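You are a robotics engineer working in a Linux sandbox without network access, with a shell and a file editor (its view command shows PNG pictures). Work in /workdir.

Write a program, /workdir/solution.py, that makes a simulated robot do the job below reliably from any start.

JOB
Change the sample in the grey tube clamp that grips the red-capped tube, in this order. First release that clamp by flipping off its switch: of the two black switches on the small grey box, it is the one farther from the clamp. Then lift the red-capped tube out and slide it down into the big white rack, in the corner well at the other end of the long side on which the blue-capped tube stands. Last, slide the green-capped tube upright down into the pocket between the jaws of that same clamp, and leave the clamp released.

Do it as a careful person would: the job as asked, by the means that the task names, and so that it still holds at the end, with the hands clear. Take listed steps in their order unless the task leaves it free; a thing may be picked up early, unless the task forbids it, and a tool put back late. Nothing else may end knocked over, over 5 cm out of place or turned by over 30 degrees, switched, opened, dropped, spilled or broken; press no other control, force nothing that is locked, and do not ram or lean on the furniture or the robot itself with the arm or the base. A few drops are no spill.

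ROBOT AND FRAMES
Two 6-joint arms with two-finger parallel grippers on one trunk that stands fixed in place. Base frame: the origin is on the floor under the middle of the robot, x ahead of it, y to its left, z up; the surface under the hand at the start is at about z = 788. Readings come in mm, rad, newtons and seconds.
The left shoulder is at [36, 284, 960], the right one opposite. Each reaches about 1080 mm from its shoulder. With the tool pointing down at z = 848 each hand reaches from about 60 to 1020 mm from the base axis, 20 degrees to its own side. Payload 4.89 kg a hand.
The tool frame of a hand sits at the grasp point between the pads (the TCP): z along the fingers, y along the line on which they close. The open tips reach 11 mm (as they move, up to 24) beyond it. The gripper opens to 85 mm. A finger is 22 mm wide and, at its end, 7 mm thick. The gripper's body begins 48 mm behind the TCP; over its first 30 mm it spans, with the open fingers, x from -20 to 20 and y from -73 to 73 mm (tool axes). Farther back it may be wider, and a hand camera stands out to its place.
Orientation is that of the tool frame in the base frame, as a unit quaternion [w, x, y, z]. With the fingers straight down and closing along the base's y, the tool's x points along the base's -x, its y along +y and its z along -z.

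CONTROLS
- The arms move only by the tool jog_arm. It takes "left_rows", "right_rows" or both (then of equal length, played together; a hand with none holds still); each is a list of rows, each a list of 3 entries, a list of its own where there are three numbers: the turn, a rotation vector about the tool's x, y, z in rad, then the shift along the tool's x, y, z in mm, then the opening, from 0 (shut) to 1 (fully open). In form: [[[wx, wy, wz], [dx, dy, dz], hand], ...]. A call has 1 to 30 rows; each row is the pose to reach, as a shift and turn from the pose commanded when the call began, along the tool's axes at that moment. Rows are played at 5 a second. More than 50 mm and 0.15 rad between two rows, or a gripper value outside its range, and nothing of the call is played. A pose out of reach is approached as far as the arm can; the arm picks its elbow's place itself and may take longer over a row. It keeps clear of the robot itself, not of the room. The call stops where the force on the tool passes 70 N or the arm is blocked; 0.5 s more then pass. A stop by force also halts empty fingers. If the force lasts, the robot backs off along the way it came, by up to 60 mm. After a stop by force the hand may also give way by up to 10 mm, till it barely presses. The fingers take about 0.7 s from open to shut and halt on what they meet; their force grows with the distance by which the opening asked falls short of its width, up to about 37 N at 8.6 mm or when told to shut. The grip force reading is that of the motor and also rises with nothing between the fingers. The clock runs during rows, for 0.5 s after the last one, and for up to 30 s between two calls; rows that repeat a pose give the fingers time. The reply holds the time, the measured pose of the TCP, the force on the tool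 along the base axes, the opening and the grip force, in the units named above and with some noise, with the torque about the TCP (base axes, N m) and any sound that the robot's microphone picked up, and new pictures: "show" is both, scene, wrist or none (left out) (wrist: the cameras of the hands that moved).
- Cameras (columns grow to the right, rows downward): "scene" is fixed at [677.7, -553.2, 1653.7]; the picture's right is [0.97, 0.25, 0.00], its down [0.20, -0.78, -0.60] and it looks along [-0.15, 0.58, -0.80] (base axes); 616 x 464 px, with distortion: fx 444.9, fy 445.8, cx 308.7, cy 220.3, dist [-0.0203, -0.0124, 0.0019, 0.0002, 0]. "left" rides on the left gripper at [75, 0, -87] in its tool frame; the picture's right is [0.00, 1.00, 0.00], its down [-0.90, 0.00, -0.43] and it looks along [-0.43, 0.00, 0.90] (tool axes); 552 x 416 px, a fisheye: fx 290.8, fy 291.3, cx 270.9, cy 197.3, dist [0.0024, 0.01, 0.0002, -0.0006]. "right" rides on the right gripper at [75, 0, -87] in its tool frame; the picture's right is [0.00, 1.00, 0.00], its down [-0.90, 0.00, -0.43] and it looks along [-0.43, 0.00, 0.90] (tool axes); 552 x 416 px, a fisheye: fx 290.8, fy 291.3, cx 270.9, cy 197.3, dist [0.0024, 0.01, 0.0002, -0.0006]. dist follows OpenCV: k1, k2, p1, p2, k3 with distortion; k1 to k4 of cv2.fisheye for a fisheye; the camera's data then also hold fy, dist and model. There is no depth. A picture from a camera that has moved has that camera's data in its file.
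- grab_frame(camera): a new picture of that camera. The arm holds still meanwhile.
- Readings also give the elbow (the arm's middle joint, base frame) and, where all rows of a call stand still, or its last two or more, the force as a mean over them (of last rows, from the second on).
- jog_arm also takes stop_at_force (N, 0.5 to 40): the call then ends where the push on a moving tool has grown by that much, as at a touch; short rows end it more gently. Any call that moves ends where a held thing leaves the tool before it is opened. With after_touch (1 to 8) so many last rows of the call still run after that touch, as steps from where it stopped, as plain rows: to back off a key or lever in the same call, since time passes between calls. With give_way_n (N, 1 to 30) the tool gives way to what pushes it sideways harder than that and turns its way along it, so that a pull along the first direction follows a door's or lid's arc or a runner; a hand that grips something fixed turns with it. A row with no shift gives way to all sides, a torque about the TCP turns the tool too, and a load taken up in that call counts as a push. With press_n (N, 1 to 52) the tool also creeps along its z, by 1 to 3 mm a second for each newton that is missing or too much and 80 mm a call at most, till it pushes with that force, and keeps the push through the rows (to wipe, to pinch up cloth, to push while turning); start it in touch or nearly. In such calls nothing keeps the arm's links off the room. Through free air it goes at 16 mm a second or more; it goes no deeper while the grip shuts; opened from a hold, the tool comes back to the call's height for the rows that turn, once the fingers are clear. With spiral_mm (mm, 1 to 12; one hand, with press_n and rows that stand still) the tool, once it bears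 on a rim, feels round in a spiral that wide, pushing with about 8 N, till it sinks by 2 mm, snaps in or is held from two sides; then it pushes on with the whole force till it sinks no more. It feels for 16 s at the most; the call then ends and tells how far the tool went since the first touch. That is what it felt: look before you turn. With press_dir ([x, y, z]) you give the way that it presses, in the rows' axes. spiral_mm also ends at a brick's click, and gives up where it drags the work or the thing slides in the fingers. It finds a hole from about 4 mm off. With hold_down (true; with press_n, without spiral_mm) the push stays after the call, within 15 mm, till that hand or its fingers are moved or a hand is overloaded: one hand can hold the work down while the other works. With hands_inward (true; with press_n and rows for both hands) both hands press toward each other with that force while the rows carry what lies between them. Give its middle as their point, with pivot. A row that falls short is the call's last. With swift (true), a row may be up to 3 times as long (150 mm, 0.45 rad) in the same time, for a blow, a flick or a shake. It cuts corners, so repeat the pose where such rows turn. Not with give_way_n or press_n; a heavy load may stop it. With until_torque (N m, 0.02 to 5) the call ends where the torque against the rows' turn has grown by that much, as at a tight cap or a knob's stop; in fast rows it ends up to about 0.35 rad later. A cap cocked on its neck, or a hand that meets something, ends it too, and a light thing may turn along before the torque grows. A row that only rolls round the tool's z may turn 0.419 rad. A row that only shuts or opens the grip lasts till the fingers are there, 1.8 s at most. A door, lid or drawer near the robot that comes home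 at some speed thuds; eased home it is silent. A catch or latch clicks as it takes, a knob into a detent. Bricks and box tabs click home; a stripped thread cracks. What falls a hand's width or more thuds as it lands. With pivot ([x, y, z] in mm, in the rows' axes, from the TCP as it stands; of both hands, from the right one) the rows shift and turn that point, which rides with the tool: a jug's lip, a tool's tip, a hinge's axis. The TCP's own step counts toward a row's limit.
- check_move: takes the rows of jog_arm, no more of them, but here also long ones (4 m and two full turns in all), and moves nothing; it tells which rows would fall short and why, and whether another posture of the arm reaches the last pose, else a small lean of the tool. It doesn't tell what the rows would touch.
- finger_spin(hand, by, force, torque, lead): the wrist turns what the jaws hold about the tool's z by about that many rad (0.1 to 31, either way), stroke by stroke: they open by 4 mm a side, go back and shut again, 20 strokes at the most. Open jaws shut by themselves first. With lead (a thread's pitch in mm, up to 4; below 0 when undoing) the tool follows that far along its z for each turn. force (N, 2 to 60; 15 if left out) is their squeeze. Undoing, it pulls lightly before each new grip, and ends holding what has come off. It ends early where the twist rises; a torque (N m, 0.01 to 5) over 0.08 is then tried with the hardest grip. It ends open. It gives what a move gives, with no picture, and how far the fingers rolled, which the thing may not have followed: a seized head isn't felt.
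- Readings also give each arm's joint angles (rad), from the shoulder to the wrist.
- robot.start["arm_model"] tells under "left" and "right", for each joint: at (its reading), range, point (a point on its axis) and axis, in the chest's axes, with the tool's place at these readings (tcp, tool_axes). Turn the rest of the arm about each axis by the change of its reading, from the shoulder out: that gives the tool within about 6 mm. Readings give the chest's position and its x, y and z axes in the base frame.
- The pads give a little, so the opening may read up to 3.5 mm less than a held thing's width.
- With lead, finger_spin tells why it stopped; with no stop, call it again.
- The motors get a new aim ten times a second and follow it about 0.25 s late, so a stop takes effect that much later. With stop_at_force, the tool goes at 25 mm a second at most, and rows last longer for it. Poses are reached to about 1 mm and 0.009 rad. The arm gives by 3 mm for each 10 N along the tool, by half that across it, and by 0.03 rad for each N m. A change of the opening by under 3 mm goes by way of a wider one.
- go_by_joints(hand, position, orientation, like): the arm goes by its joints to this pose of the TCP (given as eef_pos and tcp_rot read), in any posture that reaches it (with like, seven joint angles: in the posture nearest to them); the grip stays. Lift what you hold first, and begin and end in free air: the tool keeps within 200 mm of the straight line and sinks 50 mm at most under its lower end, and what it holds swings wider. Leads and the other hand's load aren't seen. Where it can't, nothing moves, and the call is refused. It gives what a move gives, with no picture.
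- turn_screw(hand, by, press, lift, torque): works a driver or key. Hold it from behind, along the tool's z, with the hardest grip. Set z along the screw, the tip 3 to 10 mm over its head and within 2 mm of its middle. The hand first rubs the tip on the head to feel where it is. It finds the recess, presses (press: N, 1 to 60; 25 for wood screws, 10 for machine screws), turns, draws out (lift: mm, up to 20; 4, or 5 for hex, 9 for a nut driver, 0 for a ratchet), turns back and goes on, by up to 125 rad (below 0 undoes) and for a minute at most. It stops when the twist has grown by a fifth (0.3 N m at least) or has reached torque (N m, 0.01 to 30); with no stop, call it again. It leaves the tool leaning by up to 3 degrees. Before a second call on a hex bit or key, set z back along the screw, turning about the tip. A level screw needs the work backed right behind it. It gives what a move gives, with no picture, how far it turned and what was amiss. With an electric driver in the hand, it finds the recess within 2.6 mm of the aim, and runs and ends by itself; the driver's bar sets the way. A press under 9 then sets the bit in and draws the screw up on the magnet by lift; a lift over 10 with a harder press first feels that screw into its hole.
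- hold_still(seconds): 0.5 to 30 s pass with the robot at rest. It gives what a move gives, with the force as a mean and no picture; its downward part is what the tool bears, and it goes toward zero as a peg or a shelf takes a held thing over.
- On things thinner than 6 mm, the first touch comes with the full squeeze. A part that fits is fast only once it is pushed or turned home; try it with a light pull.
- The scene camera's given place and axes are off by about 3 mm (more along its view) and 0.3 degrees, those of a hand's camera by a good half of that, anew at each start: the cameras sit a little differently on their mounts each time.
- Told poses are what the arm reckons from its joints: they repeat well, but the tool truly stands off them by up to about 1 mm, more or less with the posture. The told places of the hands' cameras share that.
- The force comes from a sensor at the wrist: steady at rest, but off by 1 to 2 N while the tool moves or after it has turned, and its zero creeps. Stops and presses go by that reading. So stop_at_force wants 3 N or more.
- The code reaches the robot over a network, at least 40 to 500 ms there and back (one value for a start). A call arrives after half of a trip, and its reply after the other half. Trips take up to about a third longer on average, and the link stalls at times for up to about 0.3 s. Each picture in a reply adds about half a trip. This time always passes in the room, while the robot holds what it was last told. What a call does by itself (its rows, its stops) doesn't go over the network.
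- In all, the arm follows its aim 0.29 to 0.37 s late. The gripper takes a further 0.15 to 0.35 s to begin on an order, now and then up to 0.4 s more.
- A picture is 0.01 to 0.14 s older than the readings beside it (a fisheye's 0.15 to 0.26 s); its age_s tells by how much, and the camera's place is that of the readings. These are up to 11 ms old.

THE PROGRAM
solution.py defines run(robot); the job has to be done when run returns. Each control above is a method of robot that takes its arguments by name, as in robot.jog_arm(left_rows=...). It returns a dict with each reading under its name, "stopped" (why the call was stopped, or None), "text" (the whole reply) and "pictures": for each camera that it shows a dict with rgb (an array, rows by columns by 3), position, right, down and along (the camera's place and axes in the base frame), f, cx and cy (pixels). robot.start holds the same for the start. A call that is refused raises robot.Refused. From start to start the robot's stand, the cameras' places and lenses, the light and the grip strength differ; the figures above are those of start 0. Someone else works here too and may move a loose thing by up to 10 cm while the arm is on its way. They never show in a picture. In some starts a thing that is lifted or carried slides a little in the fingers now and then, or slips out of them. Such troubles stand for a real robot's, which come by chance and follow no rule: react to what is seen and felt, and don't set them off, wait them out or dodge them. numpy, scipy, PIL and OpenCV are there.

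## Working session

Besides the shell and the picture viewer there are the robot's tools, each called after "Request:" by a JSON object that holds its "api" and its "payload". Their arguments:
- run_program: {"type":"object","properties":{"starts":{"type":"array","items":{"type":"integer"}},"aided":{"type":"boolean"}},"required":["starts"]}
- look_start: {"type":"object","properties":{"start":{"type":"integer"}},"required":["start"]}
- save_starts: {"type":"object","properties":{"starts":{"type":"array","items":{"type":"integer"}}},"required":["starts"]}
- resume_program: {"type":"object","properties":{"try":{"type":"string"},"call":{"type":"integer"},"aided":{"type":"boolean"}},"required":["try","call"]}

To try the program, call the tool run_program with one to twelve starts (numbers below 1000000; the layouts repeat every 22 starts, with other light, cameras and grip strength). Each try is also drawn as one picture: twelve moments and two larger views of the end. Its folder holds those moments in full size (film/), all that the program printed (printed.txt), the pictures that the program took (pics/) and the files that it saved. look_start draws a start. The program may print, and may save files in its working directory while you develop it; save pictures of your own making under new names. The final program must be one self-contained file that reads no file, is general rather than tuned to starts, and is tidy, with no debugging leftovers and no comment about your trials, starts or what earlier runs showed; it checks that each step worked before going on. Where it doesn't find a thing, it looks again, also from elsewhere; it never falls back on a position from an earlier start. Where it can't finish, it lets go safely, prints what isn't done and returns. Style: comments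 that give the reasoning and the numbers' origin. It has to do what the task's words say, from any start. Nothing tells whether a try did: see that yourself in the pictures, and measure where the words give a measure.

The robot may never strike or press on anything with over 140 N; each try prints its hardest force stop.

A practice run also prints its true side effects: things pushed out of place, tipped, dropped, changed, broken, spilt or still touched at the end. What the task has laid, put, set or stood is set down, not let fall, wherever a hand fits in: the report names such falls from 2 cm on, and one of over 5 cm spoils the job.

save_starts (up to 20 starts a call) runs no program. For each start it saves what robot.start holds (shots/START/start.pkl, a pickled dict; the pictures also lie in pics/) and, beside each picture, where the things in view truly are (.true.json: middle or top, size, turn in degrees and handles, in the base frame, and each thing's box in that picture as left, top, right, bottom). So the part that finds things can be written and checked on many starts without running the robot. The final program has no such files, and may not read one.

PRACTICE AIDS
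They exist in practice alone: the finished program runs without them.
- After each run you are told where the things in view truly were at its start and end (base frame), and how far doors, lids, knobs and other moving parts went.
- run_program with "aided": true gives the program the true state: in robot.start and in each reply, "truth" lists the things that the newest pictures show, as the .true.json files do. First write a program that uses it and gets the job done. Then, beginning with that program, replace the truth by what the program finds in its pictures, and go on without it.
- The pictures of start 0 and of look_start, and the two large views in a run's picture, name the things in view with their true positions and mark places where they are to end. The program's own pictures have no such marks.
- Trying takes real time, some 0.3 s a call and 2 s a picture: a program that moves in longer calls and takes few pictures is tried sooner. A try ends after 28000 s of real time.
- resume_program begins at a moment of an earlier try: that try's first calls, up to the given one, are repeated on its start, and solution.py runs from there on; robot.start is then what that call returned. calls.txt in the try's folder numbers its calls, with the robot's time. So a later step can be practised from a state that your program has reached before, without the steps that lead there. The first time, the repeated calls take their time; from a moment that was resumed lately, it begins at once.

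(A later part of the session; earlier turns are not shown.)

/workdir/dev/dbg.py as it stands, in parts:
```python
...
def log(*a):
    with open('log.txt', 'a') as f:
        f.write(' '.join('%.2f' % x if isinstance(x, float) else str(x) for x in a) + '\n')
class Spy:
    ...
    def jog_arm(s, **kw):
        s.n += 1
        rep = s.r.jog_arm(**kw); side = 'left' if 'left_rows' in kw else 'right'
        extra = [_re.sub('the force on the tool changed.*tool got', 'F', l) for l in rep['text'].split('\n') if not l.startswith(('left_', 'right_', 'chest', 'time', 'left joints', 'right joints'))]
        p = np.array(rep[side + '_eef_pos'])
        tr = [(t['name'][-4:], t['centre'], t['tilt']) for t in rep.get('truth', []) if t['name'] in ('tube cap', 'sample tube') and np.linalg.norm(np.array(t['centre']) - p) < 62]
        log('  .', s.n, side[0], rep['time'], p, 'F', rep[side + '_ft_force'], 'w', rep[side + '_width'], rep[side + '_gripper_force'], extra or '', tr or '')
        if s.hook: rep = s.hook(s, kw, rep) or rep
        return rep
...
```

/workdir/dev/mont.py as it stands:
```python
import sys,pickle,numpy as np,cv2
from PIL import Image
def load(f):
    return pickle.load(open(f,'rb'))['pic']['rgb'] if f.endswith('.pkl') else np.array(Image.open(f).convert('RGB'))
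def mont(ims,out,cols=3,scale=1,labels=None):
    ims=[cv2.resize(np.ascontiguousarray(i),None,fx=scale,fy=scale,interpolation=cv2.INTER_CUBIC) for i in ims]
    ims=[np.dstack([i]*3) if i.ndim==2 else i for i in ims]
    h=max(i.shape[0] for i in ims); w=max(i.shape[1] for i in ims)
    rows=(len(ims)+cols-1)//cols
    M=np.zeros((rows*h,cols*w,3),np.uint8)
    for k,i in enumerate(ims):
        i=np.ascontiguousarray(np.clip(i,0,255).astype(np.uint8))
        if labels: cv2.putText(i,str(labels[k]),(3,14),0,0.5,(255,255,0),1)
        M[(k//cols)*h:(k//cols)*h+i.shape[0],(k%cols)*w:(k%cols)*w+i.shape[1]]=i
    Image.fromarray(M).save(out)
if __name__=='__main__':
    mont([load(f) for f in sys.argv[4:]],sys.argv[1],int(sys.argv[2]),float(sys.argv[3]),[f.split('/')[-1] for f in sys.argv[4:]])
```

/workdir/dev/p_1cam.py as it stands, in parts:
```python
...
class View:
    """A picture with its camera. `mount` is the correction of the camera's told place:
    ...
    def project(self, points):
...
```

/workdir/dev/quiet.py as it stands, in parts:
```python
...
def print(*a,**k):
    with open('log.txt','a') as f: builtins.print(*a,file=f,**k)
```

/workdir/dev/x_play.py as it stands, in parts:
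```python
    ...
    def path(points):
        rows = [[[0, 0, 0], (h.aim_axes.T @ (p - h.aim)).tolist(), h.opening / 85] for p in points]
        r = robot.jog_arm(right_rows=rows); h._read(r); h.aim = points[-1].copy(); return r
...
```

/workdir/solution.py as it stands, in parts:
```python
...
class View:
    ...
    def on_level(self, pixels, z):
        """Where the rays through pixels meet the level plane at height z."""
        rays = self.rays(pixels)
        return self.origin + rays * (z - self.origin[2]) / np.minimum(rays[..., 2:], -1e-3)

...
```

Request:
{"api": "run_program", "payload": {"starts": [0,1,2,3,4,5], "aided": true}}

```text
start 0: the program ran to its end; ended at 120 s after 68 calls; force stops 0; side effects: none; picture: runs/013_start0/film.png
truly, at the start (base frame, mm): tube clamp switch middle [561.0, 211.0, 824.0], turned to 24.0 degrees (shut 0.0, open 24.0); sample tube middle [737.0, -311.0, 837.0], turned -108.0 degrees; rack well A12 top [732.0, -233.0, 805.0], turned -90.0 degrees; sample tube middle [803.0, -115.0, 833.0], turned -90.0 degrees; tube clamp pocket top [738.0, -312.0, 804.0], turned -90.0 degrees; side clamp switch middle [559.0, 169.0, 824.0], turned to -0.0 degrees (shut 0.0, open 24.0); warmer switch middle [632.0, 295.0, 837.0], turned to -0.0 degrees (shut 0.0, open 24.0); warmer dial middle [633.0, 349.0, 845.0], turned to -0.0 degrees (shut 0.0, open 180.0); blue tube rack middle [525.0, 340.0, 804.0], turned -90.0 degrees; block warmer middle [687.0, 324.0, 830.0], turned -90.0 degrees; tube cap middle [732.0, 26.0, 857.0], turned -90.0 degrees; mixer switch middle [628.0, 435.0, 831.0], turned to -0.0 degrees (shut 0.0, open 24.0); mixer cup middle [703.0, 465.0, 884.0], slid to -0.0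 (shut 0.0, open 4.0); small beaker middle [525.0, 460.0, 816.0], turned -90.0 degrees; mixer speed dial middle [629.0, 487.0, 839.0], turned to 90.0 degrees (shut 0.0, open 180.0); tube cap middle [737.0, -311.0, 861.0], turned -108.0 degrees
truly, at the end (base frame, mm): tube clamp switch middle [559.0, 211.0, 824.0], turned to -0.0 degrees (shut 0.0, open 24.0); sample tube middle [727.0, -269.0, 828.0], turned -161.0 degrees; rack well A12 top [732.0, -233.0, 805.0], turned -90.0 degrees; sample tube middle [772.0, -209.0, 848.0], turned -24.0 degrees; tube clamp pocket top [738.0, -312.0, 804.0], turned -90.0 degrees; clamp jaw middle [749.0, -296.0, 837.0], slid to -0.0 (shut 0.0, open 7.0); tube cap middle [765.0, -231.0, 850.0], turned -24.0 degrees; clamp jaw middle [749.0, -327.0, 837.0], slid to -0.0 (shut 0.0, open 7.0); tube cap middle [727.0, -269.0, 852.0], turned -161.0 degrees; side clamp jaw middle [945.0, -322.0, 831.0], slid to -0.0 (shut 0.0, open 7.0); side clamp lead middle [905.0, -351.0, 806.0]; side clamp jaw middle [975.0, -322.0, 831.0], slid to -0.0 (shut 0.0, open 7.0); small well block middle [878.0, -449.0, 808.0], turned -89.0 degrees; large well block middle [761.0, -440.0, 808.0], turned -90.0 degrees; big tube rack middle [815.0, -102.0, 820.0], turned -90.0 degrees; supply lead middle [1042.0, -373.0, 829.0]
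truly, parts that move: tube clamp switch turns from 0 (shut) to 24 (open) degrees: 24 at the start, -0 to 24 on the way, -0 at the end; side clamp switch turns from 0 (shut) to 24 (open) degrees: -0 at the start, -0 to -0 on the way, -0 at the end; warmer switch turns from 0 (shut) to 24 (open) degrees: -0 at the start, -0 to -0 on the way, -0 at the end; warmer dial turns from 0 (shut) to 180 (open) degrees: -0 at the start, -0 to -0 on the way, -0 at the end; mixer switch turns from 0 (shut) to 24 (open) degrees: -0 at the start, -0 to -0 on the way, -0 at the end; mixer cup slides from 0 (shut) to 4 (open) mm: -0 at the start, -0 to -0 on the way, -0 at the end; mixer speed dial turns from 0 (shut) to 180 (open) degrees: 90 at the start, 90 to 90 on the way, 90 at the end; clamp jaw slides from 0 (shut) to 7 (open) mm: 4.4 at the start, -0 to 4.7 on the way, -0 at the end

start 1: the program ran to its end; ended at 121 s after 66 calls; force stops 0; side effects: none; picture: runs/013_start1/film.png
truly, at the start (base frame, mm): tube clamp switch middle [511.0, 261.0, 824.0], turned to 24.0 degrees (shut 0.0, open 24.0); sample tube middle [687.0, -262.0, 837.0], turned -108.0 degrees; rack well A12 top [682.0, -183.0, 805.0], turned -90.0 degrees; sample tube middle [753.0, -65.0, 833.0], turned -90.0 degrees; tube clamp pocket top [688.0, -262.0, 804.0], turned -90.0 degrees; side clamp switch middle [509.0, 219.0, 824.0], turned to -0.0 degrees (shut 0.0, open 24.0); warmer switch middle [582.0, 345.0, 837.0], turned to -0.0 degrees (shut 0.0, open 24.0); tube cap middle [687.0, -262.0, 861.0], turned -108.0 degrees; warmer dial middle [583.0, 399.0, 845.0], turned to -0.0 degrees (shut 0.0, open 180.0); clamp jaw middle [699.0, -250.0, 837.0], slid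 to 4.4 (shut 0.0, open 7.0); block warmer middle [637.0, 373.0, 830.0], turned -90.0 degrees; clamp jaw middle [699.0, -273.0, 837.0], slid to 4.5 (shut 0.0, open 7.0); tube cap middle [683.0, 76.0, 857.0], turned -90.0 degrees; blue tube rack middle [475.0, 390.0, 804.0], turned -90.0 degrees; mixer cup middle [653.0, 515.0, 884.0], slid to -0.0 (shut 0.0, open 4.0); block warmer plug middle [833.0, 350.0, 893.0], turned -90.0 degrees
truly, at the end (base frame, mm): tube clamp switch middle [509.0, 261.0, 824.0], turned to -0.0 degrees (shut 0.0, open 24.0); sample tube middle [683.0, -207.0, 828.0], turned -81.0 degrees; rack well A12 top [682.0, -183.0, 805.0], turned -90.0 degrees; sample tube middle [691.0, -229.0, 830.0], turned 24.0 degrees; tube clamp pocket top [688.0, -262.0, 804.0], turned -90.0 degrees; clamp jaw middle [699.0, -277.0, 837.0], slid to -0.0 (shut 0.0, open 7.0); clamp jaw middle [699.0, -246.0, 837.0], slid to -0.0 (shut 0.0, open 7.0); tube cap middle [683.0, -207.0, 852.0], turned -81.0 degrees; tube cap middle [691.0, -229.0, 806.0], turned 24.0 degrees; side clamp lead middle [855.0, -301.0, 806.0]; side clamp jaw middle [895.0, -272.0, 831.0], slid to -0.0 (shut 0.0, open 7.0); large well block middle [711.0, -390.0, 808.0], turned -90.0 degrees; small well block middle [828.0, -399.0, 808.0], turned -89.0 degrees; side clamp jaw middle [925.0, -272.0, 831.0], slid to -0.0 (shut 0.0, open 7.0); fresh tip middle [725.0, -479.0, 878.0], turned -90.0 degrees; fresh tip middle [716.0, -479.0, 878.0], turned -90.0 degrees
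truly, parts that move: tube clamp switch turns from 0 (shut) to 24 (open) degrees: 24 at the start, -0 to 24 on the way, -0 at the end; side clamp switch turns from 0 (shut) to 24 (open) degrees: -0 at the start, -0 to -0 on the way, -0 at the end; warmer switch turns from 0 (shut) to 24 (open) degrees: -0 at the start, -0 to -0 on the way, -0 at the end; warmer dial turns from 0 (shut) to 180 (open) degrees: -0 at the start, -0 to -0 on the way, -0 at the end; clamp jaw slides from 0 (shut) to 7 (open) mm: 4.4 at the start, -0 to 4.7 on the way, -0 at the end; mixer cup slides from 0 (shut) to 4 (open) mm: -0 at the start, -0 to -0 on the way, -0 at the end; side clamp jaw slides from 0 (shut) to 7 (open) mm: -0 at the start, -0 to -0 on the way, -0 at the end

start 2: the program ran to its end; ended at 133 s after 66 calls; force stops 0; side effects: none; picture: runs/013_start2/film.png
truly, at the start (base frame, mm): tube clamp switch middle [511.0, 211.0, 824.0], turned to 24.0 degrees (shut 0.0, open 24.0); sample tube middle [687.0, -311.0, 837.0], turned -108.0 degrees; rack well A12 top [682.0, -233.0, 805.0], turned -90.0 degrees; sample tube middle [753.0, -115.0, 833.0], turned -90.0 degrees; tube clamp pocket top [688.0, -312.0, 804.0], turned -90.0 degrees; tube cap middle [687.0, -311.0, 861.0], turned -108.0 degrees; side clamp switch middle [509.0, 169.0, 824.0], turned to -0.0 degrees (shut 0.0, open 24.0); fresh tip middle [680.0, -529.0, 878.0], turned -90.0 degrees; warmer switch middle [582.0, 295.0, 837.0], turned to -0.0 degrees (shut 0.0, open 24.0); clamp jaw middle [699.0, -323.0, 837.0], slid to 4.5 (shut 0.0, open 7.0); fresh tip middle [689.0, -529.0, 878.0], turned -90.0 degrees; fresh tip middle [680.0, -538.0, 878.0], turned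 -90.0 degrees; clamp jaw middle [699.0, -300.0, 837.0], slid to 4.5 (shut 0.0, open 7.0); fresh tip middle [689.0, -538.0, 878.0], turned -90.0 degrees; fresh tip middle [698.0, -529.0, 878.0], turned -90.0 degrees; fresh tip middle [680.0, -547.0, 878.0], turned -90.0 degrees
truly, at the end (base frame, mm): tube clamp switch middle [509.0, 211.0, 824.0], turned to -0.0 degrees (shut 0.0, open 24.0); sample tube middle [687.0, -276.0, 828.0], turned -108.0 degrees; rack well A12 top [682.0, -233.0, 805.0], turned -90.0 degrees; sample tube middle [767.0, -96.0, 848.0], turned -31.0 degrees; tube clamp pocket top [688.0, -312.0, 804.0], turned -90.0 degrees; clamp jaw middle [699.0, -327.0, 837.0], slid to -0.0 (shut 0.0, open 7.0); clamp jaw middle [699.0, -296.0, 837.0], slid to -0.0 (shut 0.0, open 7.0); tube cap middle [687.0, -276.0, 852.0], turned -108.0 degrees; side clamp lead middle [855.0, -351.0, 806.0]; large well block middle [711.0, -440.0, 808.0], turned -90.0 degrees; side clamp jaw middle [895.0, -322.0, 831.0], slid to -0.0 (shut 0.0, open 7.0); small well block middle [828.0, -449.0, 808.0], turned -89.0 degrees; side clamp jaw middle [925.0, -322.0, 831.0], slid to -0.0 (shut 0.0, open 7.0); fresh tip middle [725.0, -529.0, 878.0], turned -90.0 degrees; fresh tip middle [716.0, -529.0, 878.0], turned -90.0 degrees; fresh tip middle [707.0, -529.0, 878.0], turned -90.0 degrees
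truly, parts that move: tube clamp switch turns from 0 (shut) to 24 (open) degrees: 24 at the start, -0 to 24 on the way, -0 at the end; side clamp switch turns from 0 (shut) to 24 (open) degrees: -0 at the start, -0 to -0 on the way, -0 at the end; warmer switch turns from 0 (shut) to 24 (open) degrees: -0 at the start, -0 to -0 on the way, -0 at the end; clamp jaw slides from 0 (shut) to 7 (open) mm: 4.5 at the start, -0 to 4.7 on the way, -0 at the end; side clamp jaw slides from 0 (shut) to 7 (open) mm: -0 at the start, -0 to -0 on the way, -0 at the end; warmer dial turns from 0 (shut) to 180 (open) degrees: -0 at the start, -0 to -0 on the way, -0 at the end

start 3: the program ran to its end; ended at 124 s after 69 calls; force stops 0; side effects: none; picture: runs/013_start3/film.png
truly, at the start (base frame, mm): tube clamp switch middle [561.0, 211.0, 824.0], turned to 24.0 degrees (shut 0.0, open 24.0); sample tube middle [737.0, -312.0, 837.0], turned -108.0 degrees; rack well A12 top [732.0, -233.0, 805.0], turned -90.0 degrees; tube clamp pocket top [738.0, -312.0, 804.0], turned -90.0 degrees; side clamp switch middle [559.0, 169.0, 824.0], turned to -0.0 degrees (shut 0.0, open 24.0); warmer switch middle [632.0, 295.0, 837.0], turned to -0.0 degrees (shut 0.0, open 24.0); warmer dial middle [633.0, 349.0, 845.0], turned to -0.0 degrees (shut 0.0, open 180.0); tube cap middle [732.0, 26.0, 857.0], turned -90.0 degrees; blue tube rack middle [525.0, 340.0, 804.0], turned -90.0 degrees; block warmer middle [687.0, 324.0, 830.0], turned -90.0 degrees; narrow tube rack middle [700.0, -31.0, 820.0], turned -90.0 degrees; tube cap middle [737.0, -312.0, 861.0], turned -108.0 degrees; mixer switch middle [628.0, 435.0, 831.0], turned to -0.0 degrees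 (shut 0.0, open 24.0); mixer cup middle [703.0, 465.0, 884.0], slid to -0.0 (shut 0.0, open 4.0); block warmer plug middle [883.0, 300.0, 893.0], turned -90.0 degrees; small beaker middle [525.0, 460.0, 816.0], turned -90.0 degrees
truly, at the end (base frame, mm): tube clamp switch middle [559.0, 211.0, 824.0], turned to -0.0 degrees (shut 0.0, open 24.0); sample tube middle [736.0, -268.0, 828.0], turned -110.0 degrees; rack well A12 top [732.0, -233.0, 805.0], turned -90.0 degrees; sample tube middle [762.0, -272.0, 828.0], turned -135.0 degrees; tube clamp pocket top [738.0, -312.0, 804.0], turned -90.0 degrees; tube cap middle [762.0, -272.0, 852.0], turned -135.0 degrees; clamp jaw middle [749.0, -327.0, 837.0], slid to -0.0 (shut 0.0, open 7.0); clamp jaw middle [749.0, -296.0, 837.0], slid to -0.0 (shut 0.0, open 7.0); side clamp lead middle [905.0, -351.0, 806.0]; side clamp jaw middle [945.0, -322.0, 831.0], slid to -0.0 (shut 0.0, open 7.0); tube cap middle [736.0, -268.0, 852.0], turned -110.0 degrees; small well block middle [878.0, -449.0, 808.0], turned -89.0 degrees; side clamp jaw middle [975.0, -322.0, 831.0], slid to -0.0 (shut 0.0, open 7.0); large well block middle [761.0, -440.0, 808.0], turned -90.0 degrees; fresh tip middle [775.0, -529.0, 878.0], turned -90.0 degrees; fresh tip middle [766.0, -529.0, 878.0], turned -90.0 degrees
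truly, parts that move: tube clamp switch turns from 0 (shut) to 24 (open) degrees: 24 at the start, -0 to 24 on the way, -0 at the end; side clamp switch turns from 0 (shut) to 24 (open) degrees: -0 at the start, -0 to -0 on the way, -0 at the end; warmer switch turns from 0 (shut) to 24 (open) degrees: -0 at the start, -0 to -0 on the way, -0 at the end; warmer dial turns from 0 (shut) to 180 (open) degrees: -0 at the start, -0 to -0 on the way, -0 at the end; mixer switch turns from 0 (shut) to 24 (open) degrees: -0 at the start, -0 to -0 on the way, -0 at the end; mixer cup slides from 0 (shut) to 4 (open) mm: -0 at the start, -0 to -0 on the way, -0 at the end; clamp jaw slides from 0 (shut) to 7 (open) mm: 4.4 at the start, -0 to 4.7 on the way, -0 at the end; side clamp jaw slides from 0 (shut) to 7 (open) mm: -0 at the start, -0 to -0 on the way, -0 at the end

start 4: the program ran to its end; ended at 122 s after 70 calls; force stops 0; side effects: none; picture: runs/013_start4/film.png
truly, at the start (base frame, mm): tube clamp switch middle [511.0, 261.0, 824.0], turned to 24.0 degrees (shut 0.0, open 24.0); sample tube middle [687.0, -262.0, 837.0], turned -108.0 degrees; rack well A12 top [682.0, -183.0, 805.0], turned -90.0 degrees; sample tube middle [753.0, -65.0, 833.0], turned -90.0 degrees; tube clamp pocket top [688.0, -261.0, 804.0], turned -90.0 degrees; tube cap middle [682.0, 76.0, 857.0], turned -90.0 degrees; side clamp switch middle [509.0, 219.0, 824.0], turned to -0.0 degrees (shut 0.0, open 24.0); sample tube middle [682.0, 76.0, 833.0], turned -90.0 degrees; narrow tube rack middle [650.0, 19.0, 820.0], turned -90.0 degrees; tube cap middle [687.0, -262.0, 861.0], turned -108.0 degrees; warmer switch middle [582.0, 345.0, 837.0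], turned to -0.0 degrees (shut 0.0, open 24.0); clamp jaw middle [699.0, -273.0, 837.0], slid to 4.5 (shut 0.0, open 7.0); clamp jaw middle [699.0, -250.0, 837.0], slid to 4.7 (shut 0.0, open 7.0); warmer dial middle [583.0, 399.0, 845.0], turned to -0.0 degrees (shut 0.0, open 180.0); fresh tip middle [680.0, -479.0, 878.0], turned -90.0 degrees; fresh tip middle [689.0, -479.0, 878.0], turned -90.0 degrees
truly, at the end (base frame, mm): tube clamp switch middle [509.0, 261.0, 824.0], turned to -0.0 degrees (shut 0.0, open 24.0); sample tube middle [665.0, -238.0, 809.0], turned -58.0 degrees; rack well A12 top [683.0, -183.0, 805.0], turned -90.0 degrees; sample tube middle [739.0, -215.0, 809.0], turned -79.0 degrees; tube clamp pocket top [688.0, -261.0, 804.0], turned -90.0 degrees; side clamp jaw middle [895.0, -272.0, 831.0], slid to -0.0 (shut 0.0, open 7.0); side clamp lead middle [855.0, -301.0, 806.0]; side clamp jaw middle [925.0, -272.0, 831.0], slid to -0.0 (shut 0.0, open 7.0); tube cap middle [762.0, -210.0, 809.0], turned -79.0 degrees; clamp jaw middle [699.0, -277.0, 837.0], slid to -0.0 (shut 0.0, open 7.0); small well block middle [828.0, -399.0, 808.0], turned -89.0 degrees; clamp jaw middle [699.0, -246.0, 837.0], slid to -0.0 (shut 0.0, open 7.0); supply lead middle [992.0, -323.0, 829.0]; supply lead middle [1008.0, -336.0, 839.0]; large well block middle [711.0, -390.0, 808.0], turned -90.0 degrees; lead connector middle [1025.0, -252.0, 840.0], turned -115.0 degrees
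truly, parts that move: tube clamp switch turns from 0 (shut) to 24 (open) degrees: 24 at the start, -0 to 24 on the way, -0 at the end; side clamp switch turns from 0 (shut) to 24 (open) degrees: -0 at the start, -0 to -0 on the way, -0 at the end; warmer switch turns from 0 (shut) to 24 (open) degrees: -0 at the start, -0 to -0 on the way, -0 at the end; clamp jaw slides from 0 (shut) to 7 (open) mm: 4.5 at the start, -0 to 4.7 on the way, -0 at the end; warmer dial turns from 0 (shut) to 180 (open) degrees: -0 at the start, -0 to -0 on the way, -0 at the end; side clamp jaw slides from 0 (shut) to 7 (open) mm: -0 at the start, -0 to -0 on the way, -0 at the end

start 5: the program ran to its end; ended at 113 s after 66 calls; force stops 0; side effects: none; picture: runs/013_start5/film.png
truly, at the start (base frame, mm): tube clamp switch middle [511.0, 211.0, 824.0], turned to 24.0 degrees (shut 0.0, open 24.0); sample tube middle [687.0, -312.0, 837.0], turned -108.0 degrees; rack well A12 top [682.0, -233.0, 805.0], turned -90.0 degrees; sample tube middle [753.0, -115.0, 833.0], turned -90.0 degrees; tube clamp pocket top [688.0, -312.0, 804.0], turned -90.0 degrees; side clamp switch middle [509.0, 169.0, 824.0], turned to -0.0 degrees (shut 0.0, open 24.0); tube cap middle [682.0, 26.0, 857.0], turned -90.0 degrees; tube cap middle [687.0, -312.0, 861.0], turned -108.0 degrees; sample tube middle [682.0, 26.0, 833.0], turned -90.0 degrees; warmer switch middle [582.0, 295.0, 837.0], turned to -0.0 degrees (shut 0.0, open 24.0); fresh tip middle [680.0, -529.0, 878.0], turned -90.0 degrees; narrow tube rack middle [650.0, -31.0, 820.0], turned -90.0 degrees; clamp jaw middle [699.0, -323.0, 837.0], slid to 4.4 (shut 0.0, open 7.0); fresh tip middle [680.0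, -538.0, 878.0], turned -90.0 degrees; fresh tip middle [689.0, -529.0, 878.0], turned -90.0 degrees; clamp jaw middle [699.0, -300.0, 837.0], slid to 4.5 (shut 0.0, open 7.0)
truly, at the end (base frame, mm): tube clamp switch middle [509.0, 211.0, 824.0], turned to -0.0 degrees (shut 0.0, open 24.0); sample tube middle [686.0, -280.0, 828.0], turned -108.0 degrees; rack well A12 top [682.0, -233.0, 805.0], turned -90.0 degrees; sample tube middle [754.0, -162.0, 848.0], turned 176.0 degrees; tube clamp pocket top [688.0, -312.0, 804.0], turned -90.0 degrees; tube cap middle [752.0, -186.0, 848.0], turned 176.0 degrees; side clamp jaw middle [895.0, -322.0, 831.0], slid to -0.0 (shut 0.0, open 7.0); side clamp jaw middle [925.0, -322.0, 831.0], slid to -0.0 (shut 0.0, open 7.0); side clamp lead middle [855.0, -351.0, 806.0]; tube cap middle [686.0, -280.0, 852.0], turned -108.0 degrees; clamp jaw middle [699.0, -296.0, 837.0], slid to -0.0 (shut 0.0, open 7.0); clamp jaw middle [699.0, -327.0, 837.0], slid to -0.0 (shut 0.0, open 7.0); big tube rack middle [765.0, -101.0, 820.0], turned -90.0 degrees; lead connector middle [1025.0, -302.0, 840.0], turned -115.0 degrees; supply lead middle [992.0, -373.0, 829.0]; small well block middle [828.0, -449.0, 808.0], turned -89.0 degrees
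truly, parts that move: tube clamp switch turns from 0 (shut) to 24 (open) degrees: 24 at the start, -0 to 24 on the way, -0 at the end; side clamp switch turns from 0 (shut) to 24 (open) degrees: -0 at the start, -0 to -0 on the way, -0 at the end; warmer switch turns from 0 (shut) to 24 (open) degrees: -0 at the start, -0 to -0 on the way, -0 at the end; clamp jaw slides from 0 (shut) to 7 (open) mm: 4.4 at the start, -0 to 4.7 on the way, -0 at the end; side clamp jaw slides from 0 (shut) to 7 (open) mm: -0 at the start, -0 to -0 on the way, -0 at the end; warmer dial turns from 0 (shut) to 180 (open) degrees: -0 at the start, -0 to -0 on the way, -0 at the end
```

```bash
cd /workdir && for d in runs/013_start*; do echo $d; grep -E "^(drop|spots)|heard: [^c]|left the|Trace" $d/log.txt | cut -c1-330 | sed "s/'sample tube'/T/g; s/'tube cap'/C/g; s/\.0//g"; done
```

```text
runs/013_start0
drop 0 0.38 [(T, [727, -269, 828], 0), (T, [803, -115, 833], 0), (C, [727, -269, 852], 0), (C, [803, -115, 857], 0), (C, [732, 26, 857], 0)]
spots [array([ 727.93, -273.59,  830.  ])]
drop 1 0.35 [(T, [727, -269, 828], 0), (T, [772, -209, 848], 87), (C, [727, -269, 852], 0), (C, [765, -231, 850], 87)]
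spots [array([ 769.16, -224.59,  830.  ])]
runs/013_start1
drop 0 0.76 [(T, [683, -210, 828], 0), (T, [753, -65, 833], 0), (C, [683, -210, 852], 0), (C, [753, -65, 857], 0)]
spots [array([ 685.61, -213.57,  830.  ])]
drop 1 0.64 [(T, [683, -207, 828], 0), (T, [691, -229, 830], 180), (C, [683, -207, 852], 0), (C, [691, -229, 806], 180)]
spots [array([1421.11,  182.82,  830.  ])]
runs/013_start2
drop 0 0.44 [(T, [687, -276, 828], 0), (T, [753, -115, 833], 0), (C, [687, -276, 852], 0), (C, [753, -115, 857], 0)]
spots [array([ 689.23, -281.56,  830.  ])]
drop 1 09 [(T, [687, -276, 828], 0), (T, [767, -96, 848], 87), (C, [687, -276, 852], 0)]
spots [array([792.12, -49.94, 830.  ])]
runs/013_start3
drop 0 0.82 [(T, [736, -268, 828], 0), (T, [803, -115, 833], 0), (C, [736, -268, 852], 0), (C, [803, -115, 857], 0), (C, [732, 26, 857], 0)]
spots [array([ 737.46, -272.11,  830.  ])]
drop 1 0.94 [(T, [736, -268, 828], 0), (T, [762, -272, 828], 0), (C, [762, -272, 852], 0), (C, [736, -268, 852], 0)]
spots [array([ 765.16, -268.24,  830.  ]), array([14721,  134.74,  830.  ])]
runs/013_start4
drop 0 0.68 [(T, [685, -232, 828], 0), (T, [753, -65, 833], 0), (C, [685, -232, 852], 0), (C, [753, -65, 857], 0), (C, [682, 76, 857], 0)]
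spots [array([ 686.34, -235.83,  830.  ])]
drop 1 0.76 [(T, [665, -238, 809], 88), (T, [739, -215, 809], 88), (C, [762, -210, 809], 88), (C, [645, -250, 809], 88)]
spots [array([ 757.79, -2126,  830.  ])]
runs/013_start5
drop 0 0.63 [(T, [686, -280, 828], 0), (T, [753, -115, 833], 0), (C, [686, -280, 852], 0), (C, [753, -115, 857], 0), (C, [682, 26, 857], 0)]
spots [array([ 688.11, -284.98,  830.  ]), array([1174.82, -692.13,  830.  ])]
drop 1 0.14 [(T, [686, -280, 828], 0), (T, [754, -162, 848], 90), (C, [686, -280, 852], 0), (C, [752, -186, 848], 90)]
spots [array([ 758.94, -175.1 ,  830.  ])]
```

```bash
cd /workdir; python3 - <<'EOF'
import sys,glob; sys.path.insert(0,'dev')
from mont import *
exec(open('dev/p_1cam.py').read())
ims=[]
for s in (0,4,5):
    for k in range(5):
        d=pickle.load(open(f'runs/013_start{s}/d1_{k}.pkl','rb'))
        v=View(d['pic'],d['mount']); u,w=v.project(d['cap']).astype(int)
        im=np.pad(d['pic']['rgb'],((100,100),(100,100),(0,0)))
        ims.append(im[w+100-75:w+100+75,u+100-75:u+100+75])
mont(ims,'/tmp/m.png',5,1.8)
EOF
```

```text
Traceback (most recent call last):
  File "<stdin>", line 11, in <module>
  File "/workdir/dev/mont.py", line 6, in mont
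    ims=[cv2.resize(np.ascontiguousarray(i),None,fx=scale,fy=scale,interpolation=cv2.INTER_CUBIC) for i in ims]
         ~~~~~~~~~~^^^^^^^^^^^^^^^^^^^^^^^^^^^^^^^^^^^^^^^^^^^^^^^^^^^^^^^^^^^^^^^^^^^^^^^^^^^^^^
cv2.error: OpenCV(4.12.0) /io/opencv/modules/imgproc/src/resize.cpp:4208: error: (-215:Assertion failed) !ssize.empty() in function 'resize'
```

View /tmp/m.png

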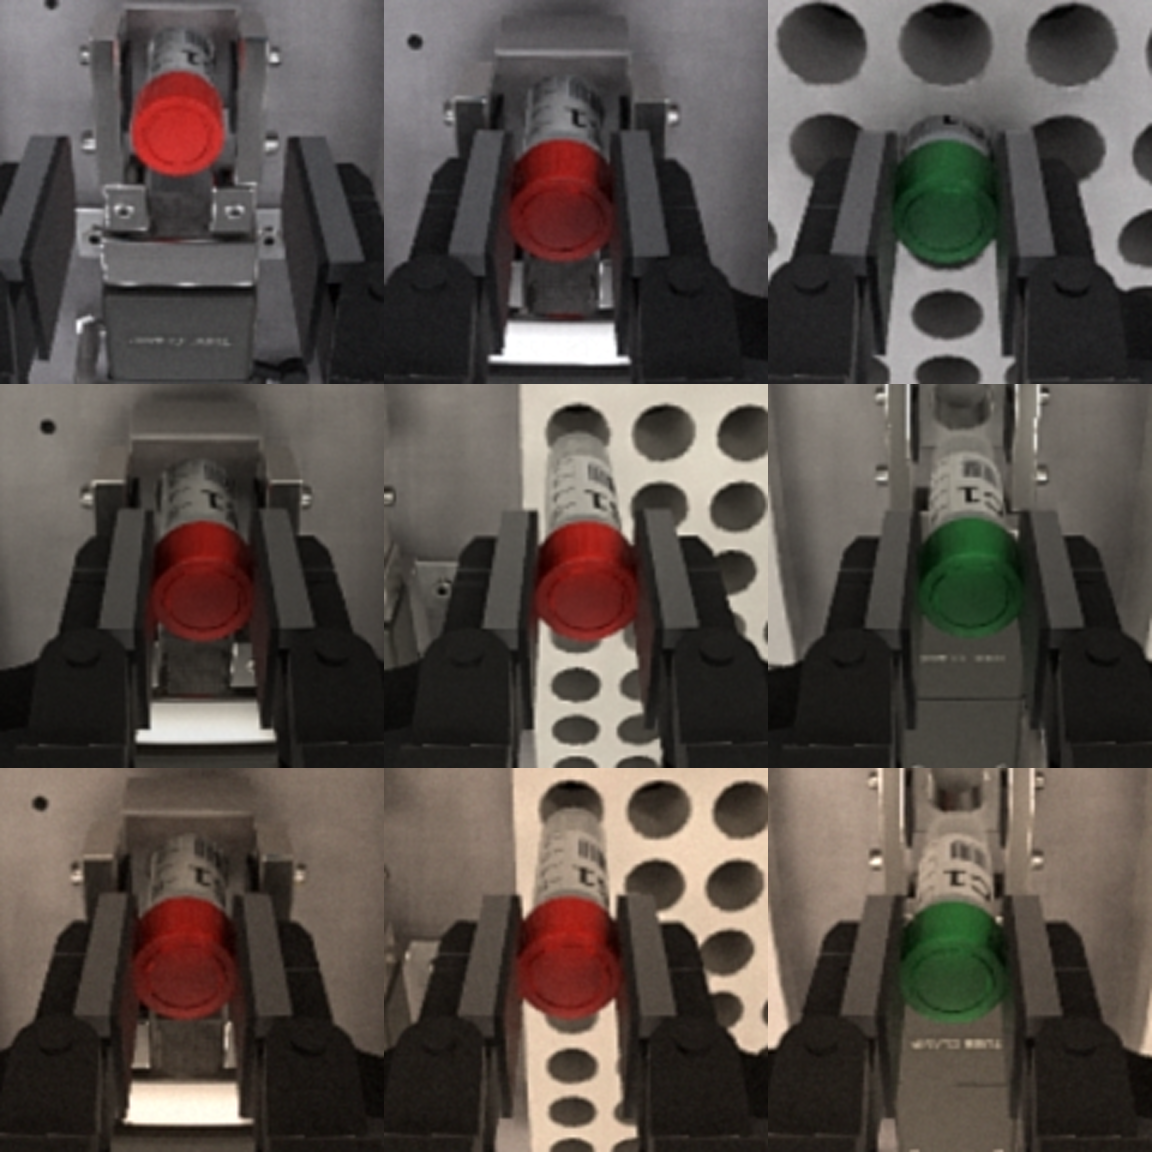

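```bash
cd /workdir && rm /tmp/m.png; python3 - <<'EOF'
import sys,glob; sys.path.insert(0,'dev')
from mont import *
exec(open('dev/p_1cam.py').read())
ims=[]
for s in (0,4,5,2):
    for k in range(5):
        d=pickle.load(open(f'runs/013_start{s}/d1_{k}.pkl','rb'))
        v=View(d['pic'],d['mount']); u,w=v.project(d['cap']).astype(int)
        if k==0: print(s,d['cap'],u,w,[t for t in d['truth'] if t['name']=='tube cap'][:1])
        im=np.pad(d['pic']['rgb'],((300,300),(300,300),(0,0)))
        if s!=2: ims.append(im[w+300-75:w+300+75,u+300-75:u+300+75])
mont(ims,'/tmp/m.png',5,1.6)
EOF
```

```text
0 [ 765. -231.  850.] 273 70 [{'name': 'tube cap', 'centre': [765.0, -231.0, 850.0], 'size': [19.0, 19.0, 12.0], 'yaw': -24.0, 'tilt': 87, 'foot_top_z': [837.0, 862.0]}]
4 [ 762. -210.  809.] 266 65 [{'name': 'tube cap', 'centre': [762.0, -210.0, 809.0], 'size': [19.0, 19.0, 12.0], 'yaw': -79.0, 'tilt': 88, 'foot_top_z': [800.0, 819.0]}]
5 [ 752. -186.  848.] 260 69 [{'name': 'tube cap', 'centre': [752.0, -186.0, 848.0], 'size': [19.0, 19.0, 12.0], 'yaw': 176.0, 'tilt': 90, 'foot_top_z': [834.0, 861.0]}]
2 [ 687. -276.  852.] 266 64 [{'name': 'tube cap', 'centre': [687.0, -276.0, 852.0], 'size': [19.0, 19.0, 12.0], 'yaw': -108.0, 'tilt': 0, 'foot_top_z': [845.0, 858.0]}]
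```

View /tmp/m.png

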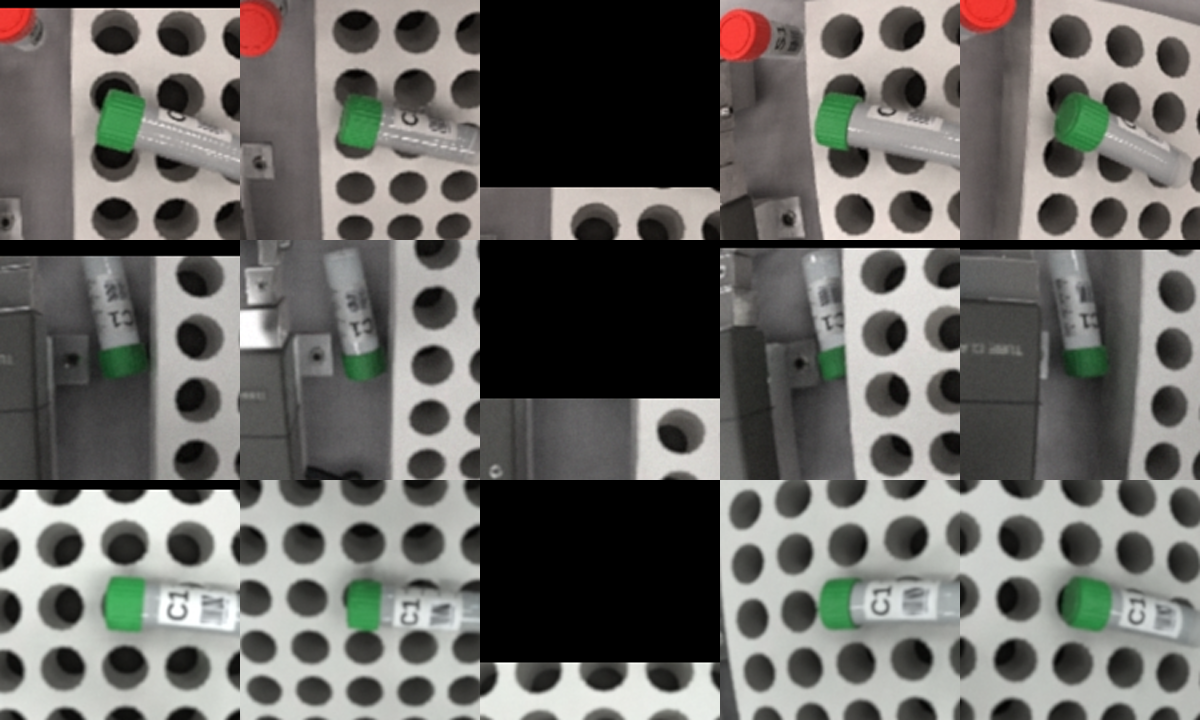

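```bash
cd /workdir && mkdir -p dev/old && cp dev/p_*.py dev/old/ && cat > dev/p_3cap.py <<'EOF'


# ---------------------------------------------------------------- caps and the pocket

def colourfulness(view, colour):
    """By how much a colour's channel tops the other two. The room is mostly grey,
    so the median tint of the picture is the camera's cast, and is taken out first."""
    pale = view.rgb[(view.grey > 60) & (view.grey < 230)]  # neither lost in grain nor burnt out
    cast = np.median(pale / pale.mean(axis=1, keepdims=True), axis=0) if len(pale) else 1.0
    rgb = view.rgb / cast
    return np.maximum(rgb[..., colour] - np.delete(rgb, colour, axis=2).max(axis=2), 0)


def cap_spots(view, colour, z):
    """Places on level z of the patches that have a cap's colour and size."""
    strength = ndimage.gaussian_filter(colourfulness(view, colour), 0.8)
    mask = (strength > 12) & (strength > 0.22 * view.rgb[..., colour])  # over the grain, and saturated
    labels, _ = ndimage.label(ndimage.binary_opening(mask, iterations=2))
    spots = []
    for number, box in enumerate(ndimage.find_objects(labels), 1):
        own = np.where(labels[box] == number, strength[box], 0)
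        rows, cols = np.nonzero(own > 0.35 * own.max())  # without its faint mirror images in steel
        if len(rows) < 20:
            continue
        pixels = np.column_stack([cols + box[1].start, rows + box[0].start])
        place = view.on_level(pixels.mean(axis=0), z)
        across = view.rays(pixels) * np.linalg.norm(place - view.origin)
        short, long = 4 * np.sqrt(np.linalg.eigvalsh(np.cov(across.T))[1:])  # a disc is 4 sigma wide
        if short > 0.7 * CAP_H and long < 3.3 * CAP_R:  # leeway for a cap well off that level
            spots.append(place)
    return spots


def cap_edges(view, centre, axis):
    """Pixels along the two circular edges of a cap. The tube hides the far third of the lower one."""
    sideways = unit(np.cross(axis, view.origin - centre) + 1e-6)
    spokes = circle(72)
    ring = CAP_R * spokes @ [np.cross(sideways, axis), sideways]
    lower = ring[spokes[:, 0] > -0.5] - axis * CAP_H / 2
    return view.project(centre + np.concatenate([ring + axis * CAP_H / 2, lower]))


def fit_cap(views, colour, guess, axis=UP, may_lean=False):
    """A cap's middle and axis (foot to cap), by fitting a cylinder's outline to the edge of its
    colour in each picture. Also gives the misfit in pixels, which is infinite where there is no cap."""
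    normals = circle(40)
    strengths = [colourfulness(view, colour) for view in views]

    def pose(values):
        return values[:3], unit(values[3:]) if may_lean else axis

    def misses(values, reaches):
        parts = [(cap_edges(view, *pose(values)) @ normals.T).max(axis=0) - reach
                 for view, reach in zip(views, reaches)]
        return np.concatenate(parts + [[np.linalg.norm(values[3:]) - 1] * may_lean])

    values = np.r_[guess, axis] if may_lean else guess
    for span in (9.0, 5.0, 3.0):  # pixels searched to either side of the outline
        steps = np.arange(-span, span + 0.01, 0.1)
        reaches, contrasts = [], []
        for view, strength in zip(views, strengths):
            edges = cap_edges(view, *pose(values))
            outline = edges[(edges @ normals.T).argmax(axis=0)]
            across = sample(strength, outline[:, None] + normals[:, None] * steps[:, None])
            slope = ndimage.gaussian_filter1d(across, 8, axis=1, order=1, mode="nearest")
            reaches.append((outline * normals).sum(axis=1) + steps[slope.argmin(axis=1)])
            contrasts.append(np.median(across[:, 0] - across[:, -1]))
        fit = least_squares(misses, values, loss="cauchy", f_scale=span / 6, args=(reaches,))
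        values = fit.x
    misfit = np.percentile(np.abs(fit.fun), 75) if min(contrasts) > 8 else np.inf
    return *pose(values), misfit


def fit_pocket(view, guess):
    """The centre of the pocket's mouth within 2.5 mm of `guess`, or None.
    Its rim is a rise from the dark hole to the steel around it."""
    outward = circle(60) @ np.eye(3)[:2]
    span = np.arange(-2.5, 2.51, 0.1)
    centres = guess + np.array([(x, y, 0) for x in span for y in span])
    smooth = ndimage.gaussian_filter(view.grey, 0.6)
    inner, outer = (sample(smooth, view.project(centres[:, None] + outward * (HOLE_R + side)))
                    for side in (-0.4, 0.4))
    rises = np.maximum(outer - inner, 0)
    best = np.sqrt(rises).mean(axis=1).argmax()  # the root keeps glints from ruling
    log("pocket", centres[best] - guess, np.mean(rises[best] > 3))
    return centres[best] if np.mean(rises[best] > 3) > 0.6 else None  # most of the rim tops the grain
EOF
cat > dev/p_1cam.py <<'EOF'
"""Changes the sample in the tube clamp.

One hand flips the clamp's switch off. The other moves the red-capped tube to the corner well
of the big rack and the green-capped tube into the clamp's pocket. A tube has under 1 mm of
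play to each side in these holes, less than the cameras' told places are off. So the working
hand first calibrates its camera on the rack's wells, and feels for a hole where it still misses.

All places come from the pictures. Lengths are in mm, in the base frame unless said otherwise.
"""

import cv2
import numpy as np
from scipy import ndimage
from scipy.optimize import least_squares
from scipy.spatial import cKDTree
from scipy.spatial.transform import Rotation

# From the robot's description.
BENCH_Z = 788.0
FULL_OPEN = 85.0
TIP_REACH = 24.0                     # of nearly shut fingers, beyond the TCP
FINGER_WIDTH = 22.0
UP = np.array([0.0, 0.0, 1.0])
DOWN = np.diag([-1.0, 1.0, -1.0])    # tool axes with the fingers straight down

# Measured sizes of the lab ware.
COLUMNS, ROWS, PITCH = 12, 8, 23.5   # the big rack's wells
RACK_Z = BENCH_Z + 52.0              # its top: 40 high, on a plate of 12; refined from the pictures
HOLE_R = 8.6                         # the dark mouth of a well or of the pocket
WELL_DEPTH, POCKET_DEPTH = 35.0, 18.0
POCKET_BELOW_RACK = 18.0             # from mouth to mouth
CAP_R, CAP_H = 9.5, 12.4
CAP_TO_FOOT = 51.6                   # from the cap's middle
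ROCKER_Z = BENCH_Z + 38.0
ROCKER_GAP = 42.0

RED, GREEN, BLUE = 0, 1, 2           # picture channels
NAMES = ("red", "green", "blue")


# ---------------------------------------------------------------- geometry and cameras

def turn(rotvec):
    return Rotation.from_rotvec(rotvec).as_matrix()


def unit(vector):
    return vector / np.linalg.norm(vector, axis=-1, keepdims=True)


def level_gap(a, b):
    """The distance between places as seen from above."""
    return np.linalg.norm((a - b)[..., :2], axis=-1)


def circle(count):
    angles = np.linspace(0, 2 * np.pi, count, endpoint=False)
    return np.column_stack([np.cos(angles), np.sin(angles)])


def leaning(direction, angle):
    """Tool axes with the wrist leaning by `angle` toward a direction and the fingers closing
    across it. Of the two such grips it is the one with less roll."""
    side = unit(np.cross(UP, direction))
    yaw = np.arcsin(-side[0] if side[1] >= 0 else side[0])
    return turn(angle * side) @ turn(yaw * UP) @ DOWN


def triangulate(views, spots):
    """The point nearest to the lines of sight from the cameras through their spots."""
    rays = [unit(spot - view.origin) for view, spot in zip(views, spots)]
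    across = [np.eye(3) - np.outer(ray, ray) for ray in rays]
    return np.linalg.pinv(sum(across)) @ sum(part @ view.origin for part, view in zip(across, views))


def sample(image, pixels):
    """Bilinear values of a one-channel image at pixels (..., 2)."""
    return ndimage.map_coordinates(image, [pixels[..., 1], pixels[..., 0]], order=1, mode="nearest")


EOF
sed -n '/^class View/,$p' dev/old/p_1cam.py >> dev/p_1cam.py
cat > dev/t_lie.py <<'EOF'
import pickle,time
for f in ('1cam','3cap'): exec(open(f'dev/p_{f}.py').read())
np.set_printoptions(precision=2,suppress=True,linewidth=200)
for s in range(6):
  for c in (0,1):
    if (s,c) in ((1,1),(2,1)): continue
    D=[pickle.load(open(f'runs/013_start{s}/d{c}_{k}.pkl','rb')) for k in (0,1,3,4)]
    V=[View(d['pic'],d['mount']) for d in D]; cap=D[0]['cap']
    tube=min((np.array(t['centre']) for d in D for t in d['truth'] if t['name']=='sample tube'),key=lambda p:abs(np.linalg.norm(p-cap)-24))
    ax=unit(cap-tube)
    sp=[min(cap_spots(v,c,857),key=lambda p:level_gap(p,cap)) for v in V[:2]]
    g=triangulate(V[:2],sp); t=time.time()
    p,a,m=fit_cap(V[:2],c,g)
    print(s,c,cap,'rough',g-cap,'up',p-cap,'%.2f'%m,end=' ')
    R=sorted((fit_cap(V,c,g,a0,True) for a0 in [UP,*circle(6)@np.eye(3)[:2]]),key=lambda r:r[2])
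    print('free',R[0][0]-cap,[(int(np.degrees(np.arccos(r[1]@ax))),round(float(r[2]),2)) for r in R],'%.1fs'%(time.time()-t))
EOF
python3 dev/t_lie.py
```

```text
0 0 [ 727. -269.  852.] rough [-0.72 -0.52  1.35] up [-0.81 -0.57 -0.  ] 0.29 free [-0.74 -0.8  -0.11] [(1, 0.38), (78, 1.63), (87, 1.65), (76, 1.78), (80, 1.81), (86, 1.92), (92, 1.94)] 1.8s
0 1 [ 765. -231.  850.] rough [-0.15 -0.29  1.09] up [ 0.36  0.82 -1.08] 2.42 free [ 0.1 -0.1 -0.5] [(172, 0.8), (6, 0.81), (78, 1.74), (57, 2.05), (40, 2.37), (115, 2.4), (115, inf)] 1.8s
1 0 [ 683. -210.  852.] rough [ 0.57 -0.51  2.52] up [ 0.58 -0.55  0.89] 0.29 free [ 0.71 -0.76  0.33] [(1, 0.39), (76, 1.41), (90, 1.73), (92, 1.84), (77, 1.88), (77, 1.99), (89, 2.34)] 1.9s
2 0 [ 687. -276.  852.] rough [ 0.29 -0.5   3.32] up [ 0.32 -0.48  1.63] 0.39 free [ 0.52 -0.43  0.78] [(1, 0.4), (74, 1.64), (96, 1.77), (88, 1.97), (78, 1.97), (91, 2.03), (81, 2.09)] 1.7s
3 0 [ 736. -268.  852.] rough [-0.41 -0.35  1.77] up [-0.4  -0.35  0.37] 0.30 free [-0.44 -0.18  0.71] [(0, 0.31), (79, 1.68), (89, 1.69), (77, 1.88), (78, 2.04), (94, 2.05), (96, 2.06)] 1.8s
3 1 [ 762. -272.  852.] rough [-1.1  -0.15  4.18] up [-1.09 -0.2   1.05] 0.31 free [-0.99 -0.16  0.91] [(1, 0.3), (88, 1.64), (83, 1.73), (84, 2.01), (87, 2.11), (80, 2.15), (86, 2.24)] 1.7s
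4 0 [ 685. -232.  852.] rough [-0.36  1.69  1.8 ] up [-0.38  1.71  0.21] 0.40 free [-0.47  1.84  0.89] [(1, 0.42), (85, 1.66), (85, 1.67), (83, 1.74), (92, 1.76), (88, 1.91), (79, 2.08)] 1.8s
4 1 [ 762. -210.  809.] rough [-0.15  0.74  7.35] up [-2.08  0.83 -0.07] 1.73 free [-0.16  1.43 -0.54] [(175, 1.18), (2, 1.56), (8, 1.86), (91, inf), (69, inf), (177, inf), (119, inf)] 4.8s
5 0 [ 686. -280.  852.] rough [0.15 0.6  3.25] up [0.11 0.69 1.8 ] 0.38 free [0.15 0.81 1.21] [(2, 0.36), (86, 1.58), (78, 1.67), (89, 1.76), (77, 1.82), (87, 1.82), (87, 1.88)] 1.6s
5 1 [ 752. -186.  848.] rough [0.82 1.05 1.69] up [ 0.9   1.26 -1.26] 2.49 free [ 1.09  1.63 -0.01] [(177, 1.41), (176, 1.42), (83, 2.09), (59, 2.4), (59, 2.45), (91, inf), (2, inf)] 2.0s
```

```bash
cd /workdir && cat > /tmp/v.py <<'EOF'
import pickle,time,sys; sys.path.insert(0,'dev')
from mont import mont
for f in ('1cam','3cap'): exec(open(f'dev/p_{f}.py').read())
ims=[]
for s in (0,4,5):
    D=[pickle.load(open(f'runs/013_start{s}/d1_{k}.pkl','rb')) for k in (0,1,3,4)]
    V=[View(d['pic'],d['mount']) for d in D]; cap=D[0]['cap']
    tube=min((np.array(t['centre']) for d in D for t in d['truth'] if t['name']=='sample tube'),key=lambda p:abs(np.linalg.norm(p-cap)-24))
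    ax=unit(cap-tube)
    p,a,m=fit_cap(V,1,cap,ax)
    print(p-cap,m)
    for v in V:
        u,w=v.project(cap).astype(int); S=colourfulness(v,1)[w-25:w+25,u-25:u+25]
        im=cv2.resize(np.dstack([S*255/S.max()]*3),None,fx=5,fy=5,interpolation=cv2.INTER_NEAREST).astype(np.uint8)
        for q in (cap_edges(v,p,a)-[u-25,w-25]+.5)*5: cv2.circle(im,tuple(q.astype(int).tolist()),1,(255,0,0),-1)
        ims.append(im)
mont(ims,'/tmp/m.png',4,1)
EOF
python3 /tmp/v.py
```

```text
[ 0.02923032 -0.58480473 -0.3761309 ] 0.9619879574865706
[-0.56357277  1.10061033 -0.47671394] 1.6346156375653251
[0.98350067 1.46574996 0.08716911] 1.3375745646178316
```

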